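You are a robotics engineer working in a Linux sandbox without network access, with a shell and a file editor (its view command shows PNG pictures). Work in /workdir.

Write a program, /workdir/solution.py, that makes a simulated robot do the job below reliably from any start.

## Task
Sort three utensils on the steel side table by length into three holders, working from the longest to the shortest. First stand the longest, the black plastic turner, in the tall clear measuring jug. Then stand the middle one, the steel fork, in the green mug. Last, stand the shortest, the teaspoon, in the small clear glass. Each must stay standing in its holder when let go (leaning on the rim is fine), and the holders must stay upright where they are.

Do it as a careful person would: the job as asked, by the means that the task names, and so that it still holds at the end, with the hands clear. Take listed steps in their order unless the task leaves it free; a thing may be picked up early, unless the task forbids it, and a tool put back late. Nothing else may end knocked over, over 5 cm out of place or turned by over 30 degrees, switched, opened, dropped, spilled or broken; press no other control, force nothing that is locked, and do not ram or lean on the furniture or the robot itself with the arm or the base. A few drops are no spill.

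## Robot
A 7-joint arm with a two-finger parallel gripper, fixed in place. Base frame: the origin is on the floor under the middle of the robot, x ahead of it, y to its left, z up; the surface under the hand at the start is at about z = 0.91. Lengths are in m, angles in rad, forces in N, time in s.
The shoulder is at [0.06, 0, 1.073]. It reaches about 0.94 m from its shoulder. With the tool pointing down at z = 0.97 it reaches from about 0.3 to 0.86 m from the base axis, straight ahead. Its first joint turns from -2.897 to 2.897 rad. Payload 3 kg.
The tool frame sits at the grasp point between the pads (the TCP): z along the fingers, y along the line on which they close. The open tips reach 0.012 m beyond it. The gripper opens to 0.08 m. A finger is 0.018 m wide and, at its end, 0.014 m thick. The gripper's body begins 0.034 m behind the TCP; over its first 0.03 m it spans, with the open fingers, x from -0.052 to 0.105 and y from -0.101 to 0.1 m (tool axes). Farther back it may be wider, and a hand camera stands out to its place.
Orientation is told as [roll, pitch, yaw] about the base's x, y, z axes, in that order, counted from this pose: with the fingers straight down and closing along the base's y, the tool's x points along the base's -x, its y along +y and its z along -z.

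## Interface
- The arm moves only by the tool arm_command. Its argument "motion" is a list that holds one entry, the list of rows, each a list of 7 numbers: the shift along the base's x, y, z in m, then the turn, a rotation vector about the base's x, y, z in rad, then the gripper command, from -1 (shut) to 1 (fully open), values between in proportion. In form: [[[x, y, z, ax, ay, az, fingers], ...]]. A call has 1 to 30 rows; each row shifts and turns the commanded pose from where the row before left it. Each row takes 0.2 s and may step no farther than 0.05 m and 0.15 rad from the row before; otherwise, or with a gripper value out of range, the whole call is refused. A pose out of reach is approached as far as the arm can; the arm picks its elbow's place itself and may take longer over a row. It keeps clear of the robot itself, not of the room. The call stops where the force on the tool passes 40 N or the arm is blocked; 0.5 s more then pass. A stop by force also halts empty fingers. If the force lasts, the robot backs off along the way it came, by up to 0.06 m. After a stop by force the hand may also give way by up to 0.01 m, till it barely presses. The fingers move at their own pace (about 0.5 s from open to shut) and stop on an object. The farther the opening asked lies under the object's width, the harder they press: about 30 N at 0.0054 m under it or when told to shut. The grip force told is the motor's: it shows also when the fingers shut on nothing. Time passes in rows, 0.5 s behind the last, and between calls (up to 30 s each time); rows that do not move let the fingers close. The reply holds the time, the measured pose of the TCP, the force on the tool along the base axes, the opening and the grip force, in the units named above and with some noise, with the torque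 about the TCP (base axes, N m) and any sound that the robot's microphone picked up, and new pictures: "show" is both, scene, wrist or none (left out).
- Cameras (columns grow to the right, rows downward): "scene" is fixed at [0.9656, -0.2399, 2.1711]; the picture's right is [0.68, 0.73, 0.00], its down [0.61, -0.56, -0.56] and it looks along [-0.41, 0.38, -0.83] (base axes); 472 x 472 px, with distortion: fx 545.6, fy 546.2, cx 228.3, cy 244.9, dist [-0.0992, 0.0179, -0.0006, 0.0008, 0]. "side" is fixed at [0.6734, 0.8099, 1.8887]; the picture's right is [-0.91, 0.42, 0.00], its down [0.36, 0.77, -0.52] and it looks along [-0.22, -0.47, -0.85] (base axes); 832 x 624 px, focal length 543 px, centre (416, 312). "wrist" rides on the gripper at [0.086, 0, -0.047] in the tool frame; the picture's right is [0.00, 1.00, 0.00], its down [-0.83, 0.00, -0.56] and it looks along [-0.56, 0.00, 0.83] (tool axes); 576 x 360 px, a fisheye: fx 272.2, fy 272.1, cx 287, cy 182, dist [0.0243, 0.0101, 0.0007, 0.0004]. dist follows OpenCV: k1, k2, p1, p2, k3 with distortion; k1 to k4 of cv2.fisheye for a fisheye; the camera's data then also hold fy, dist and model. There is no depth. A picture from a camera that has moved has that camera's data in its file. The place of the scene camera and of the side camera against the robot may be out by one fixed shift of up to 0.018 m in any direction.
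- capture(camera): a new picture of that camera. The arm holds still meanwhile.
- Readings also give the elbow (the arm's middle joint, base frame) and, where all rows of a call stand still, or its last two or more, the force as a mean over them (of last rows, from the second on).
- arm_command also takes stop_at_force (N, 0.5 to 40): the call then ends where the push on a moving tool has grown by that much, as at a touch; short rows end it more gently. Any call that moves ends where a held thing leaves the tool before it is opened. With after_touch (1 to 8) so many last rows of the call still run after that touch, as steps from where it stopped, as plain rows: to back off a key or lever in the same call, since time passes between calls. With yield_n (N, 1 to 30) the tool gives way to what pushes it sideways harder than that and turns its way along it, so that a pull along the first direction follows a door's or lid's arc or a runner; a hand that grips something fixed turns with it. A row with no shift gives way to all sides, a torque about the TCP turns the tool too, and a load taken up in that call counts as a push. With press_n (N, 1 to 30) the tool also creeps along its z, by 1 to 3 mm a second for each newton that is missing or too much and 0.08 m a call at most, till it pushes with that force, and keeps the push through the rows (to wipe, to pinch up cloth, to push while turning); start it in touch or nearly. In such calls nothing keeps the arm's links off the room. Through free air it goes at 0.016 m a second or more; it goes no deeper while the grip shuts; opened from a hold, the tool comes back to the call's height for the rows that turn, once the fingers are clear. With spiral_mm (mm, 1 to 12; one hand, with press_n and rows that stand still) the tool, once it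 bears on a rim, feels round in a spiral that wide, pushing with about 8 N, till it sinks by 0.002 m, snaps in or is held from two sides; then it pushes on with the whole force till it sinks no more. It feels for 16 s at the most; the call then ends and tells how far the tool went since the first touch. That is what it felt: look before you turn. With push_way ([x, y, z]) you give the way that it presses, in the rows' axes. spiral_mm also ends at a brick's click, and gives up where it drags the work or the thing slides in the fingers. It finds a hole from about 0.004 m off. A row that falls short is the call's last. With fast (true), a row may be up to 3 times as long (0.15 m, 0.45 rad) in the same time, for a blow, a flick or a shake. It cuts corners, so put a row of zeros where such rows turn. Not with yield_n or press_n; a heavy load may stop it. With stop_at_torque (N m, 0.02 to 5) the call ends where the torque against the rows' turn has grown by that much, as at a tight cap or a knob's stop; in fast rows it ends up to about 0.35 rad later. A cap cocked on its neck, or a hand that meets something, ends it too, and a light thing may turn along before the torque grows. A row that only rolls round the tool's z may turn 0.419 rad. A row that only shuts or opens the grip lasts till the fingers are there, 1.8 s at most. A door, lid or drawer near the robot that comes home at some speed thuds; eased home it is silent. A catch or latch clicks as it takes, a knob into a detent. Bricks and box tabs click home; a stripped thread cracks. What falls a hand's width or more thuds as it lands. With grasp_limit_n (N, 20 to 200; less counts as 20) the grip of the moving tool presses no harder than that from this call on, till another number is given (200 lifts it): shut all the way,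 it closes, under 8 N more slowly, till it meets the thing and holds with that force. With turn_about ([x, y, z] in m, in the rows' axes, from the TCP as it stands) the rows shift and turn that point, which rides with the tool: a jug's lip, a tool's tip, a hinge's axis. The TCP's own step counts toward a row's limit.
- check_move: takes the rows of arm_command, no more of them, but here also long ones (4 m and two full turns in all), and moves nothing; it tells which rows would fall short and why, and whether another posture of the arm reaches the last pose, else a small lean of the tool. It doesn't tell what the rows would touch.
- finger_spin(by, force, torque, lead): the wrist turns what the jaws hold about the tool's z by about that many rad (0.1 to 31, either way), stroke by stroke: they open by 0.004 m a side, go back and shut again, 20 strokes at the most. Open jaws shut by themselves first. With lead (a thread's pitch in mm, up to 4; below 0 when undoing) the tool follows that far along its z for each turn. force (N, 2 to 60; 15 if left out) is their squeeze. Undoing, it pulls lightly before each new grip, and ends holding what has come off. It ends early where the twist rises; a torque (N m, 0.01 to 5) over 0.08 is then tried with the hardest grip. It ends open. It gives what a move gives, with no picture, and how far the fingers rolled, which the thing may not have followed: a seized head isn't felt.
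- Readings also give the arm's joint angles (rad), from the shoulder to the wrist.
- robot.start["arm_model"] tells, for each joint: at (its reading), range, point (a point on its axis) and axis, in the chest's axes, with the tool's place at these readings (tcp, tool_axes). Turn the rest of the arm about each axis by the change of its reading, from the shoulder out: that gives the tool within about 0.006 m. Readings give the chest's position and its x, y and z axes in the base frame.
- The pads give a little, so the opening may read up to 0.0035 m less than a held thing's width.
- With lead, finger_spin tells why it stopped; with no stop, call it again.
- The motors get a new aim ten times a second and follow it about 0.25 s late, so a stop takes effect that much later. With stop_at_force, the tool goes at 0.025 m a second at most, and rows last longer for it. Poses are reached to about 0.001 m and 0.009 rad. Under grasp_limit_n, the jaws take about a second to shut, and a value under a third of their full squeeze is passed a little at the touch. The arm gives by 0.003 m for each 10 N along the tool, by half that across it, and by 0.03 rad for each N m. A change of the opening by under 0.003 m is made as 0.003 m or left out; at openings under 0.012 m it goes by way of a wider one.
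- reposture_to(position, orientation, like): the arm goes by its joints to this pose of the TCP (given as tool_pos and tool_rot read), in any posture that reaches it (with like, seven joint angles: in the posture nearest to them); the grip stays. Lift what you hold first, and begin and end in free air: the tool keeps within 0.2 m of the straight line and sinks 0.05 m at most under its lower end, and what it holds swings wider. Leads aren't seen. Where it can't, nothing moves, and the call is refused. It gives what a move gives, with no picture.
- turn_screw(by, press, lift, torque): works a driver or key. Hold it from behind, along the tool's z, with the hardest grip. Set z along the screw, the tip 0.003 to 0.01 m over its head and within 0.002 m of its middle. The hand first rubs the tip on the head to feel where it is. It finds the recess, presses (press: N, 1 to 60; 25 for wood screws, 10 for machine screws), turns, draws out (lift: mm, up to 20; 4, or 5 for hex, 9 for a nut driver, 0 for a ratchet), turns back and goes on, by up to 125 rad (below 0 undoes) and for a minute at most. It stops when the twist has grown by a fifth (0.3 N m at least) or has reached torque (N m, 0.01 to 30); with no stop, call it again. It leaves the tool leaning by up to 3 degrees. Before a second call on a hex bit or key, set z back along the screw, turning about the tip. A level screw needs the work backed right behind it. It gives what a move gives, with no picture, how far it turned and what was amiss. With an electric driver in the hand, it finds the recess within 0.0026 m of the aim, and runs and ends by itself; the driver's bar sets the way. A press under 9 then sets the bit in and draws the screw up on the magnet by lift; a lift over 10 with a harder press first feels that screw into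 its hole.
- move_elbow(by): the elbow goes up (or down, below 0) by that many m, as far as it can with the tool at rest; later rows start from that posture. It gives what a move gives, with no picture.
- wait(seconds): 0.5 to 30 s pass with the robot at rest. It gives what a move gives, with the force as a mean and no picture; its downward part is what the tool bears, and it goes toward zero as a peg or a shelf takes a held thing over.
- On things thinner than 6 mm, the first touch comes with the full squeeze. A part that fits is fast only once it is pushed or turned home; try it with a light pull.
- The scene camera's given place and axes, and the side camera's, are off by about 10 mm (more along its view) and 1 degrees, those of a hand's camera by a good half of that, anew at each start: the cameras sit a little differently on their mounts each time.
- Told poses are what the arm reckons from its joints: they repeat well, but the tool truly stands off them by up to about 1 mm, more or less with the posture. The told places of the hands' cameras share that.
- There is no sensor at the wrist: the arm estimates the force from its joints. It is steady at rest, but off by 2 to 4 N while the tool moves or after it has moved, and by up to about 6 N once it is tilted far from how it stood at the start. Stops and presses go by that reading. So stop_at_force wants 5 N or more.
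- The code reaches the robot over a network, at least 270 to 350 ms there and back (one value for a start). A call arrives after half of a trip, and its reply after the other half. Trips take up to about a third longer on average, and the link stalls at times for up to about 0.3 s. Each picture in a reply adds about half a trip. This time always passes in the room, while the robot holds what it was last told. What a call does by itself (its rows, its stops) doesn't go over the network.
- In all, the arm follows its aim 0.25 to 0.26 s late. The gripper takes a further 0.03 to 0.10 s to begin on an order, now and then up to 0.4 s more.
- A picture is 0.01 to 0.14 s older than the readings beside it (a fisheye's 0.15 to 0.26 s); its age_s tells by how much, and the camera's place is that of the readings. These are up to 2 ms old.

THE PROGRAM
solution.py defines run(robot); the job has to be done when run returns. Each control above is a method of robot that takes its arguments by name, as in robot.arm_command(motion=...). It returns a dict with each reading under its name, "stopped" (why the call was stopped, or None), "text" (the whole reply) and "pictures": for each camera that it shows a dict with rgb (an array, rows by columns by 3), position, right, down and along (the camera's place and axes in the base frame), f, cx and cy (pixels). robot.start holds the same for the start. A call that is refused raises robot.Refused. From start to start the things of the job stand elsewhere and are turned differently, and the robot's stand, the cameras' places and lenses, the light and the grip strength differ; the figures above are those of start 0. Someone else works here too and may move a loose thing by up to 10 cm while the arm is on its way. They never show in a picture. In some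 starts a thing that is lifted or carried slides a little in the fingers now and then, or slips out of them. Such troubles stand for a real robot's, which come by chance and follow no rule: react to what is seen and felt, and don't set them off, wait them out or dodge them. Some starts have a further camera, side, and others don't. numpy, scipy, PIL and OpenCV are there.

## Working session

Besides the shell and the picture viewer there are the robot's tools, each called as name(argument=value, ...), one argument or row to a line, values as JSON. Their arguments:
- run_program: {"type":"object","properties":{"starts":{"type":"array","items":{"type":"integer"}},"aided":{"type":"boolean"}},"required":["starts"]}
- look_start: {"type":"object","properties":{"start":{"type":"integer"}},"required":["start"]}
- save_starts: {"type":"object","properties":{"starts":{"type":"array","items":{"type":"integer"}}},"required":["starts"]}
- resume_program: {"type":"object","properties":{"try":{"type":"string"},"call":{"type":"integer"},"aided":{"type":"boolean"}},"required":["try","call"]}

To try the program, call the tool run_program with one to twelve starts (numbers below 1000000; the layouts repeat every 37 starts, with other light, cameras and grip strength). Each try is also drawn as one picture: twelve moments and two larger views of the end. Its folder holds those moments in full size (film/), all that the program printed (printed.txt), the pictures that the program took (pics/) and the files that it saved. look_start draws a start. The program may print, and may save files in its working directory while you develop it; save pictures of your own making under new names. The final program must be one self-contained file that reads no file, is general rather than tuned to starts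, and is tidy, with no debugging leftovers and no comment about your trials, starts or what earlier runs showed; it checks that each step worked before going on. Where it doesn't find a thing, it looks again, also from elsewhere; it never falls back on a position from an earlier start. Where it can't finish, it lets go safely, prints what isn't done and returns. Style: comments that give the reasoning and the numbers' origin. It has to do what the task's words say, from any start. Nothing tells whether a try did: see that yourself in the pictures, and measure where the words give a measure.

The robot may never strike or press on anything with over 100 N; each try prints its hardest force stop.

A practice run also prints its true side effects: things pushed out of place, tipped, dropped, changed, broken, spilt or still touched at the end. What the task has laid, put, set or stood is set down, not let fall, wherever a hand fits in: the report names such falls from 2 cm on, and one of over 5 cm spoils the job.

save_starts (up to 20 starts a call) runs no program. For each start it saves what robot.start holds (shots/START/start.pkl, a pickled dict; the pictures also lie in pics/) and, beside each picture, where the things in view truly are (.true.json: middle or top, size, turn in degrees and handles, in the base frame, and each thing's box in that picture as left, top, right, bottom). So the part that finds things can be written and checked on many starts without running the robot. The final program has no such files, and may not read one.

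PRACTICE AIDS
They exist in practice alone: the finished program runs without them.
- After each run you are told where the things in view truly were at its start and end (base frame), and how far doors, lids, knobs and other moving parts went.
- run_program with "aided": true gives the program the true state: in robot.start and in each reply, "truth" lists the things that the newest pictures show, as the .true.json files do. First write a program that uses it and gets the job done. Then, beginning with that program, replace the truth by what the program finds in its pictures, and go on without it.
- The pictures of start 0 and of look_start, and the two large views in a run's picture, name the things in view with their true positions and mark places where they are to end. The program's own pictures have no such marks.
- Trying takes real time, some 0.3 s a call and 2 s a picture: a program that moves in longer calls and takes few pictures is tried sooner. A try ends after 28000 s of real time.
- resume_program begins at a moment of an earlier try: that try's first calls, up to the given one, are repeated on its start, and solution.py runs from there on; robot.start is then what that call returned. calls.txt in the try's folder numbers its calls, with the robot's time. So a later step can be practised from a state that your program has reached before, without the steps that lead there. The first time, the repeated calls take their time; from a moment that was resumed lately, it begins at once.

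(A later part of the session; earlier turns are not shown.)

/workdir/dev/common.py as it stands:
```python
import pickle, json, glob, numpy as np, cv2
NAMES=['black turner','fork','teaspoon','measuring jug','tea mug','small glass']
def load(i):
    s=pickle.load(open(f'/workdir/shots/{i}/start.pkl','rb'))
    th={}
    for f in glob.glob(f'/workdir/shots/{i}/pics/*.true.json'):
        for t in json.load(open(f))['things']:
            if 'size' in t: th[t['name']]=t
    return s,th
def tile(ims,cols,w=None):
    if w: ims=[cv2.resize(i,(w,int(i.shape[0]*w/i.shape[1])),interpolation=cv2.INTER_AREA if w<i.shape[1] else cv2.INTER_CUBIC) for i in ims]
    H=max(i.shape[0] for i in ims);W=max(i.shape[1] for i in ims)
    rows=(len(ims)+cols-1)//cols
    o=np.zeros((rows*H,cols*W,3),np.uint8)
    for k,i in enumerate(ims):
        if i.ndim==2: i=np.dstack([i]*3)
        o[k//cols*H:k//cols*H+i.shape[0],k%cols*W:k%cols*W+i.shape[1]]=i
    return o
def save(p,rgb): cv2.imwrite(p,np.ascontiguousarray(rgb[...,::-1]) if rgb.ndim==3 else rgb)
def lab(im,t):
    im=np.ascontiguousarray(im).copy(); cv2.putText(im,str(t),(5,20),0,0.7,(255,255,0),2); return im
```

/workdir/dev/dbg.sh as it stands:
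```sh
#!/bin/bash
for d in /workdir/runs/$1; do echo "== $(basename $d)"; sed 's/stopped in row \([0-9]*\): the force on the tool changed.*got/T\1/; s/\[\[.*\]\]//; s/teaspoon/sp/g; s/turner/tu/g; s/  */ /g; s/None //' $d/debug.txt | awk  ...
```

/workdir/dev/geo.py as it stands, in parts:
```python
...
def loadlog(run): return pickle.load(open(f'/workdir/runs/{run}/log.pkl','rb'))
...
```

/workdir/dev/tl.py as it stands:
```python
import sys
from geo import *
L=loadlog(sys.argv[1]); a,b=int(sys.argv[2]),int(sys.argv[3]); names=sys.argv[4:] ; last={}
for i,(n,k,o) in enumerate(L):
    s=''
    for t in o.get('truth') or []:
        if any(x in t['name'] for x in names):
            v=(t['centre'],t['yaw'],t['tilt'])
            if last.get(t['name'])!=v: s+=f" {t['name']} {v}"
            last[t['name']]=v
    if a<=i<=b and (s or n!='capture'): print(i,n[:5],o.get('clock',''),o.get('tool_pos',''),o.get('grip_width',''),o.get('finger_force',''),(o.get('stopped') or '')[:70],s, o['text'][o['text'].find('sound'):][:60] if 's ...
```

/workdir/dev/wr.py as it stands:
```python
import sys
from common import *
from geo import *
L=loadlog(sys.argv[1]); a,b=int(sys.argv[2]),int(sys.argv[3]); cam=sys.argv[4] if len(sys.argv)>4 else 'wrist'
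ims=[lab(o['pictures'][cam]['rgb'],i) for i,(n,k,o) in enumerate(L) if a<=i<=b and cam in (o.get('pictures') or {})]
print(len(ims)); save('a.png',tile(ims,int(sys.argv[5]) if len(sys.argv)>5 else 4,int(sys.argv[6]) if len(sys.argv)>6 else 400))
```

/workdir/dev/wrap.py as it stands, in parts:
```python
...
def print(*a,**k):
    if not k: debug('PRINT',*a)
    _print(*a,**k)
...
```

```bash
cd /workdir/dev; ./dbg.sh '009_start*'; cat > qs.py <<'E'
import sys
from geo import *
L=loadlog(sys.argv[1]); a,b=int(sys.argv[2]),int(sys.argv[3])
for i,(n,k,o) in enumerate(L):
    if a<=i<=b and 'joint angles' in o: print(i,n[:5],o['clock'],np.round(o['tool_pos'],3),np.round(o['joint angles'],2),np.round(np.array(o['joint angles'])-k['like'],2) if 'like' in k else '',np.round(o['ft_force']),(o['stopped'] or '')[:40])
E
python qs.py 009_start2 36 70; python qs.py 009_start4 44 70
```

```text
== 009_start10
24 pick tu 39 4.29 ;33 down [ 0.4 0.1 -1.4];34 shut 0.0246;35 lay 433 115 1.52;41 laid [ 0.1 0.3 -0.8];43 pick tu 0 0.52 ;52 down [ 0.5 -0.1 -1.7];53 shut 0.025;61 stand tu 22 0.42;69 in T17 [ 0.1 -0. -0.8] 0.025;76 pick fork 17 3.9 ;84 down [-0.7 0.3 0.2];85 shut 0.0077;86 lay 607 104 0.68;90 laid [1. 0.2 0.1];92 pick fork 0 0.3 ;99 down [-0.5 0.3 0.2];100 shut 0.008;108 stand fork 12 0.32;115 in [-0.5 0.2 -2.2] 0.008;123 pick sp 39 3.58 ;132 down [-0.6 -0.1 0.3];133 shut 0.0067;134 lay 800 118 1.42;139 laid [ 0.1 0.6 -0. ];141 pick sp 0 0.53 ;150 down [-0.8 0.2 0. ];151 shut 0.0064;160 stand sp 12 1.11;165 in [-0.1 0.2 -3.2] 0.0064;171 cpu 19;171 park the arm refused a move: it found no way there; nothing moved;
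== 009_start14
25 pick tu 63 5.0 ;35 down [ 0.2 -0.2 -0.9];36 shut 0.0246;37 lay 273 86 1.13;43 laid [ 0.4 0.5 -1.2];45 pick tu 0 0.45 ;53 down [-0.7 0. -0.7];54 shut 0.0249;59 stand tu 23 0.53;66 in [ 0.2 -0.1 -0.2] 0.0249;73 pick fork 0 3.41 ;81 down [ 0.2 -0.4 0.4];82 shut 0.0081;83 lay 525 115 1.08;83 route 0.1 -0.06 0.004 0.022;90 laid [0.1 0.2 0. ];92 pick fork 0 0.19 ;99 down [0.1 0.6 0.2];100 shut 0.0078;105 stand fork 11 0.25;110 in [-0.2 0.3 -1.9] 0.0078;116 pick sp 7 2.14 ;128 down [ 0.3 -0.3 0.5];129 shut 0.0067;137 stand sp 7 0.9;143 in [ 0.4 0.3 -1.6] 0.0067;150 cpu 14;
== 009_start15
47 pick tu 39 4.03 ;56 down [ 0.2 -0.8 -2. ];57 shut 0.0246;58 lay 137 32 1.79;63 laid [-0. -0.1 -0.9];65 pick tu 0 0.4 ;74 down [-0.4 -0.1 -1.6];75 shut 0.025;79 stand tu 17 0.5;86 in [ 0.4 -0.2 -1.1] 0.025;92 pick fork 206 3.76 ;99 down [-0.1 -0.2 -0.2];100 shut 0.0064;101 lay 351 83 0.78;104 laid [-0.1 -0.5 0.1];106 pick fork 1 0.48 ;115 down [ 0.2 0.9 -0.2];116 shut 0.008;121 stand fork 9 0.29;126 in [-0.2 0.3 -1.3] 0.008;132 pick sp 1 0.54 ;143 down [ 0.5 -1.4 -0.2];144 shut 0.0067;148 stand sp 0 0.94;153 in [ 0.1 -0.2 -2.6] 0.0064;160 cpu 14;
== 009_start18
24 pick tu 39 4.04 ;33 down [ 0.4 0.5 -1.3];34 shut 0.0247;35 lay 267 73 1.77;39 laid [-0. 0.4 -0.2];41 pick tu 0 0.54 ;50 down [-0.2 -0. -1.2];51 shut 0.0248;60 stand tu 21 0.44;67 in [ 0. 0.8 -0.8] 0.0248;74 pick fork 4 1.55 ;87 down stopped in row 6: the force on the tool passed its limit at 40 N (the readings are from after the stop;88 shut 0.0079;93 stand fork 6 0.38;100 in [ 0.1 0.1 -1.1] 0.0079;107 pick sp 2905 6.97 ;114 PRINT sp: the sp is not where it was;121 no view [0.45 0.76 0.91] [0.3, 0.36] [-90, -60, 60, 90];123 pick sp 0 0.52 ;131 down [-0.5 -0.5 0.4];132 shut 0.0067;137 stand sp 4 1.01;143 in [ 0.3 0.6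 -0.9] 0.0067;150 cpu 12;
== 009_start2
39 pick tu 0 3.46 ;51 down [ 0.2 0.8 -2. ];52 shut 0.0248;55 PRINT tu: the arm refused a move: it found no way there; nothing moved;55 PRINT 0.22, 0.29], [40, 55],; np.arange(0, 360, 20), sides=(-22, 22), then=plan.tools[-1]); File "solution.py", line 639, in look_at; self.arrive(plans[0]); ~~~~~~~~~~~^^^^^^^^^^; File "solution.py", line 609, in arrive; self.body.travel(plan.tools[-1], plan.joints[-1], self.obstacles(), self.risk); ~~~~~~~~~~~~~~~~^^^^^^^^^^^^^^^^^^^^^^^^^^^^^^^^^^^^^^^^^^^^^^^^^^^^^^^^^^^^^^; File "solution.py", line 472, in travel; raise Trouble(f"the arm refused a move: {refusal}") from None;<run_path>.Trouble: the arm refused a move: it found no way there; nothing moved;;55 cpu 4;
== 009_start4
38 pick tu 0 2.99 ;50 down [-0.9 0.3 -1.6];51 shut 0.025;53 PRINT tu: the arm refused a move: it found no way there; nothing moved;53 PRINT 0.22, 0.29], [40, 55],; np.arange(0, 360, 20), sides=(-22, 22), then=plan.tools[-1]); File "solution.py", line 639, in look_at; self.arrive(plans[0]); ~~~~~~~~~~~^^^^^^^^^^; File "solution.py", line 609, in arrive; self.body.travel(plan.tools[-1], plan.joints[-1], self.obstacles(), self.risk); ~~~~~~~~~~~~~~~~^^^^^^^^^^^^^^^^^^^^^^^^^^^^^^^^^^^^^^^^^^^^^^^^^^^^^^^^^^^^^^; File "solution.py", line 472, in travel; raise Trouble(f"the arm refused a move: {refusal}") from None;<run_path>.Trouble: the arm refused a move: it found no way there; nothing moved;;53 cpu 4;
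== 009_start5
39 pick tu 63 4.99 ;49 down [ 0.3 -0. -2.3];50 shut 0.0247;51 lay 399 120 1.43;57 laid [ 0.7 0.5 -0.4];59 pick tu 0 0.48 ;68 down [-0.2 0.3 -1.4];69 shut 0.0248;70 PRINT tu: the utensil slipped out of the fingers;81 pick tu 0 0.4 ;90 down [ 0. -0.6 -1.1];91 shut 0.0248;98 stand tu 21 0.44;105 in [ 0.2 0.6 -0.5] 0.0248;112 pick fork 1 0.48 ;121 down [-1.1 0.1 0. ];122 shut 0.008;127 stand fork 8 0.29;132 in [-0.2 -0.7 -1.1] 0.008;138 pick sp 15 3.62 ;147 down [-0.3 0.5 -0. ];148 shut 0.0066;149 lay 892 117 1.39;154 laid T6 [-0.1 0.7 0.4];156 pick sp 0 0.51 ;165 down T6 [ 0.1 -0. 0.2];166 shut 0.0066;175 stand sp 9 1.0;182 in [ 0.1 -0. -1.8] 0.0065;189 cpu 18;
== 009_start7
38 pick tu 39 4.05 ;47 down [-0.1 0.7 -1.5];48 shut 0.0247;49 lay 206 42 1.52;54 laid [-0.2 0.7 -0.9];56 pick tu 0 0.53 ;65 down [ 0. 0.7 -1.2];66 shut 0.0251;76 stand tu 22 0.5;84 in [ 0. -0.4 -0.3] 0.0251;91 pick fork 0 0.39 ;100 down [0.8 0.1 0.2];101 shut 0.0082;109 stand fork 23 0.36;115 in [0.3 0.4 0.1] 0.0082;122 pick sp 793 4.71 ;128 PRINT sp: the sp is not where it was;133 no view [0.7 0.56 0.91] [0.3, 0.36] [-90, -60, 60, 90];135 pick sp 3 0.92 ;142 down [ 0.4 -1.1 0.3];143 shut 0.0065;152 stand sp 12 0.91;157 in [ 0.6 0. -1.7] 0.0063;164 cpu 15;164 park the arm refused a move: it found no way there; nothing moved;
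36 repos 48.5 [0.584 0.374 1.211] [ 0.64  0.47  0.11  1.05 -0.29  1.83 -1.58] [-0.04  0.    0.07  0.   -0.03  0.    0.01] [-1. -2. -0.] 
37 repos 50.5 [0.574 0.39  1.211] [ 0.61  0.36  0.11  1.21 -0.16  1.65 -2.26] [-0.07  0.    0.09 -0.   -0.03  0.    0.02] [ 0. -1. -0.] 
38 repos 52.4 [0.567 0.405 1.212] [ 0.65  0.27  0.04  1.35 -0.02  1.48 -2.89] [-0.03 -0.    0.04 -0.   -0.01 -0.    0.01] [ 1. -1.  0.] 
40 arm_c 54.8 [0.566 0.406 1.213] [ 0.65  0.27  0.04  1.35 -0.02  1.48 -2.89]  [ 2. -2.  1.] 
41 repos 57.0 [0.471 0.38  1.159] [ 0.81 -0.08  0.1   2.02 -0.64  1.16 -2.47] [-0.18 -0.    0.18  0.    0.01 -0.01 -0.01] [ 0. -1. -0.] 
42 repos 58.5 [0.429 0.368 1.134] [ 1.07 -0.26 -0.1   2.33 -0.94  0.95 -2.28] [-0.04  0.    0.03  0.    0.01 -0.01 -0.01] [-2. -1. -0.] 
43 repos 60.0 [0.397 0.359 1.116] [ 1.1  -0.42 -0.19  2.56 -1.24  0.64 -2.13] [-0.04  0.    0.04 -0.    0.01 -0.01  0.01] [-2. -0.  0.] 
44 repos 61.6 [0.366 0.349 1.098] [ 1.06 -0.48 -0.35  2.68 -1.61  0.18 -1.99] [-0.05  0.01  0.04 -0.    0.01 -0.03 -0.  ] [-1.  0.  0.] 
45 repos 63.2 [0.324 0.338 1.075] [ 1.16 -0.46 -0.57  2.69 -1.94 -0.16 -1.86] [ 0.01 -0.01 -0.01  0.02  0.06  0.01 -0.06] [0. 1. 1.] 
46 repos 64.9 [0.261 0.319 1.039] [ 1.28 -0.36 -0.66  2.61 -2.36 -0.45 -1.57] [-0.04  0.01  0.02  0.01  0.05 -0.01 -0.06] [1. 1. 1.] 
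47 repos 66.3 [0.23  0.31  1.021] [ 1.43 -0.34 -0.7   2.57 -2.57 -0.52 -1.4 ] [-0.02  0.    0.01  0.01  0.02  0.   -0.03] [-2. -1.  1.] 
49 arm_c 68.2 [0.229 0.309 0.965] [ 1.7  -0.27 -1.06  2.68 -2.35 -0.39 -1.76]  [-0.  0.  3.] 
51 arm_c 70.8 [0.23  0.311 0.939] [ 1.98 -0.31 -1.4   2.72 -2.22 -0.3  -1.97]  [ 0. -1.  1.] 
52 arm_c 72.3 [0.23  0.311 0.939] [ 1.98 -0.31 -1.4   2.72 -2.22 -0.3  -1.97]  [-1. -2.  1.] 
53 arm_c 74.2 [0.23  0.309 1.022] [ 1.39 -0.32 -0.67  2.57 -2.55 -0.54 -1.42]  [-1.  1.  2.] 
54 repos 76.3 [0.23  0.31  1.029] [ 1.38 -0.35 -0.66  2.57 -2.55 -0.54 -1.42] [-0.    0.    0.   -0.   -0.   -0.01 -0.  ] [-1. -0. -0.] 
55 repos 78.2 [0.33  0.351 1.094] [ 1.16 -0.37 -0.55  2.53 -2.14 -0.31 -0.86] [ 0.    0.   -0.   -0.   -0.01 -0.    0.02] [-1. -1. -1.] 
44 repos 63.2 [0.259 0.361 1.062] [ 1.27 -0.46 -0.54  2.69 -2.08 -0.2  -1.63] [ 0.02 -0.01 -0.03  0.01  0.03  0.01 -0.05] [-1.  3.  2.] 
45 repos 64.8 [0.202 0.348 1.026] [ 1.41 -0.32 -0.56  2.57 -2.48 -0.45 -1.32] [-0.05  0.01  0.04  0.01  0.05 -0.01 -0.05] [-1.  2.  2.] 
46 repos 65.9 [0.193 0.346 1.021] [ 1.45 -0.31 -0.56  2.56 -2.54 -0.47 -1.28] [-0.06  0.01  0.04  0.01  0.06 -0.   -0.06] [ 2.  2. -1.] 
48 arm_c 67.8 [0.194 0.344 0.965] [ 1.75 -0.25 -0.96  2.68 -2.25 -0.33 -1.7 ]  [ 0.  3. -1.] 
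50 arm_c 70.5 [0.192 0.345 0.939] [ 2.09 -0.33 -1.35  2.74 -2.11 -0.2  -1.95]  [-2.  2.  1.] 
51 arm_c 71.9 [0.192 0.345 0.939] [ 2.09 -0.33 -1.35  2.74 -2.11 -0.2  -1.95]  [-2.  2.  1.] 
52 arm_c 73.7 [0.193 0.344 1.021] [ 1.38 -0.3  -0.5   2.57 -2.51 -0.48 -1.31]  [-0.  2. -2.] 
53 repos 76.1 [0.292 0.322 1.086] [ 1.11 -0.51 -0.55  2.69 -2.1  -0.3  -0.75] [ 0.08 -0.01 -0.06 -0.01 -0.07  0.03  0.06] [ 0.  2. -0.] 
```

```bash
cd /workdir/dev; python qs.py 009_start18 80 90; grep -n "pick fork" ../runs/009_start18/debug.txt; python - <<'E'
from geo import *
for r in ('009_start18','009_start14'):
  L=loadlog(r)
  for i,(n,k,o) in enumerate(L):
    if o.get('stopped') and '40 N' in o['stopped']: print(r,i,o['text'])
E
tail -12 ../runs/009_start14/calls.txt; python tl.py 009_start7 122 136 spoon;  python tl.py 009_start18 107 124 spoon
```

```text
80 repos 128.4 [0.546 0.153 1.084] [ 0.31 -0.22  0.01  2.35 -0.11  0.8  -1.52] [ 0.01  0.   -0.01 -0.   -0.01  0.    0.  ] [-0. -0.  1.] 
81 repos 130.2 [0.537 0.175 1.057] [ 0.41 -0.21 -0.05  2.42 -0.06  0.69 -2.1 ] [ 0.06  0.   -0.06 -0.   -0.01  0.    0.01] [-1. -0.  2.] 
82 repos 132.1 [0.527 0.198 1.031] [ 0.44 -0.18 -0.04  2.48 -0.01  0.56 -2.68] [ 0.04 -0.   -0.04  0.   -0.01 -0.    0.  ] [-0.  1.  3.] 
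83 repos 133.9 [0.517 0.221 1.004] [ 0.53 -0.14 -0.09  2.53  0.03  0.44 -3.24] [ 0.08 -0.   -0.08  0.   -0.03 -0.    0.02] [-1.  0.  2.] 
85 arm_c 135.9 [0.518 0.221 0.949] [ 0.54 -0.02 -0.09  2.56  0.07  0.28 -3.28]  [1. 2. 1.] 
87 arm_c 138.7 [0.518 0.221 0.925] [ 0.54  0.04 -0.08  2.57  0.11  0.22 -3.31]  [0. 1. 2.] stopped in row 6: the force on the tool 
88 arm_c 140.2 [0.518 0.221 0.925] [ 0.54  0.04 -0.08  2.57  0.11  0.22 -3.31]  [0. 1. 3.] 
89 arm_c 141.9 [0.518 0.222 1.004] [ 0.53 -0.14 -0.08  2.52  0.03  0.44 -3.24]  [-1.  1.  0.] 
90 repos 144.6 [0.508 0.258 1.036] [ 0.52 -0.18 -0.    2.48  0.2   0.5  -2.59] [-0.05 -0.    0.05 -0.    0.01  0.01 -0.02] [-2. -0.  0.] 
24:74 pick fork 4 1.55 [[0.307, -0.0, -0.952], [-0.028, 0.0, 0.015]]
009_start18 87 clock: 138.7
tool_pos: [0.5176, 0.2206, 0.9249]
tool_rot: [0.0, 0.314, -2.618]
ft_force: [0.0, 1.0, 2.4]
moment: [-0.11, -0.14, 0.03]
grip_width: 0.0209
finger_force: 0.1
joint angles: [0.541, 0.044, -0.08, 2.569, 0.11, 0.216, -3.309]
elbow: [0.1461, 0.0439, 1.3849]
joints allow a turn about the tool's z of: [5.411, -0.349]
chest position: [-0.0, 0.0001, 1.0731]
chest axes: [[1.0, 0.0, 0.0001], [0.0, 1.0, 0.0], [-0.0001, 0.0, 1.0]]
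stops so far: 1, the hardest at 40 N
stopped in row 6: the force on the tool passed its limit at 40 N (the readings are from after the stop); the commanded pose is now the measured one
009_start14 129 clock: 192.9
tool_pos: [0.6429, 0.5294, 0.9235]
tool_rot: [0.002, 0.149, -0.995]
ft_force: [0.4, 0.1, 0.1]
mean force: [0.29, 0.45, 4.56]
moment: [-0.07, 0.06, -0.06]
grip_width: 0.0067
finger_force: 45.0
joint angles: [0.689, 0.963, 0.03, 0.969, 0.133, 1.192, 1.653]
elbow: [0.2951, 0.197, 1.1862]
joints allow a turn about the tool's z of: [0.524, -5.585]
chest position: [-0.0, -0.0, 1.0731]
chest axes: [[1.0, 0.0, 0.0], [0.0, 1.0, 0.0], [0.0, 0.0, 1.0]]
stops so far: 1, the hardest at 40 N
stopped in row 1: the force on the tool passed its limit at 40 N (the readings are from after the stop); the commanded pose is now the measured one
150 223.8 s capture
151 225.9 s wait
152 227.9 s arm_command
153 230.2 s reposture_to
154 231.8 s reposture_to
155 234.0 s reposture_to
156 236.1 s reposture_to
157 237.5 s reposture_to
158 238.9 s reposture_to
159 240.4 s reposture_to
160 241.6 s reposture_to
161 242.0 s capture
123 arm_c 181.4 [0.6006, 0.3881, 1.1672] 0.0201 0.2   
124 repos 183.4 [0.6759, 0.5087, 1.0426] 0.0201 0.1   
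125 repos 184.6 [0.6967, 0.543, 1.0082] 0.0201 0.1   
127 arm_c 186.5 [0.7, 0.5521, 0.952] 0.0201 0.1   teaspoon ([0.642, 0.575, 0.917], 117.0, 13) 
128 captu       teaspoon ([0.626, 0.578, 0.917], 121.0, 13) 
129 arm_c 188.3 [0.7, 0.5519, 0.9516] 0.0361 0.0   
130 arm_c 189.8 [0.6997, 0.5515, 1.0017] 0.0361 0.2   
131 repos 191.9 [0.6634, 0.5399, 1.063] 0.0361 0.0   
132 repos 193.9 [0.6273, 0.5284, 1.1238] 0.0361 0.1   
136 arm_c 197.3 [0.627, 0.5284, 1.124] 0.0211 0.1   
108 arm_c 172.6 [0.4582, 0.3152, 1.1666] 0.0428 0.0   
109 repos 175.3 [0.5161, 0.4697, 1.113] 0.0428 0.0   
110 repos 177.2 [0.4936, 0.712, 1.0277] 0.0428 0.1   
111 repos 178.6 [0.4735, 0.7698, 1.009] 0.0428 0.0   
113 arm_c 181.4 [0.4812, 0.7871, 0.9548] 0.0428 0.0   teaspoon ([0.376, 0.703, 0.917], 42.0, 0) 
115 arm_c 183.4 [0.4813, 0.7871, 0.9552] 0.0589 0.1   
116 arm_c 184.9 [0.4811, 0.7872, 1.0042] 0.0589 0.1   
117 repos 187.1 [0.4677, 0.7594, 1.0383] 0.0589 0.0   
118 repos 189.1 [0.454, 0.7298, 1.0723] 0.0589 0.1   
119 repos 191.1 [0.4415, 0.7009, 1.1058] 0.0589 0.1   
120 repos 192.7 [0.4337, 0.685, 1.1247] 0.0589 0.1   
124 arm_c 196.4 [0.4338, 0.685, 1.1245] 0.0209 0.0   
```

```bash
cd /workdir/dev; python wr.py 009_start15 0 47 wrist 3 520; cp a.png b.png; python wr.py 009_start5 39 200 wrist 5 340
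```

```text
11
33
```

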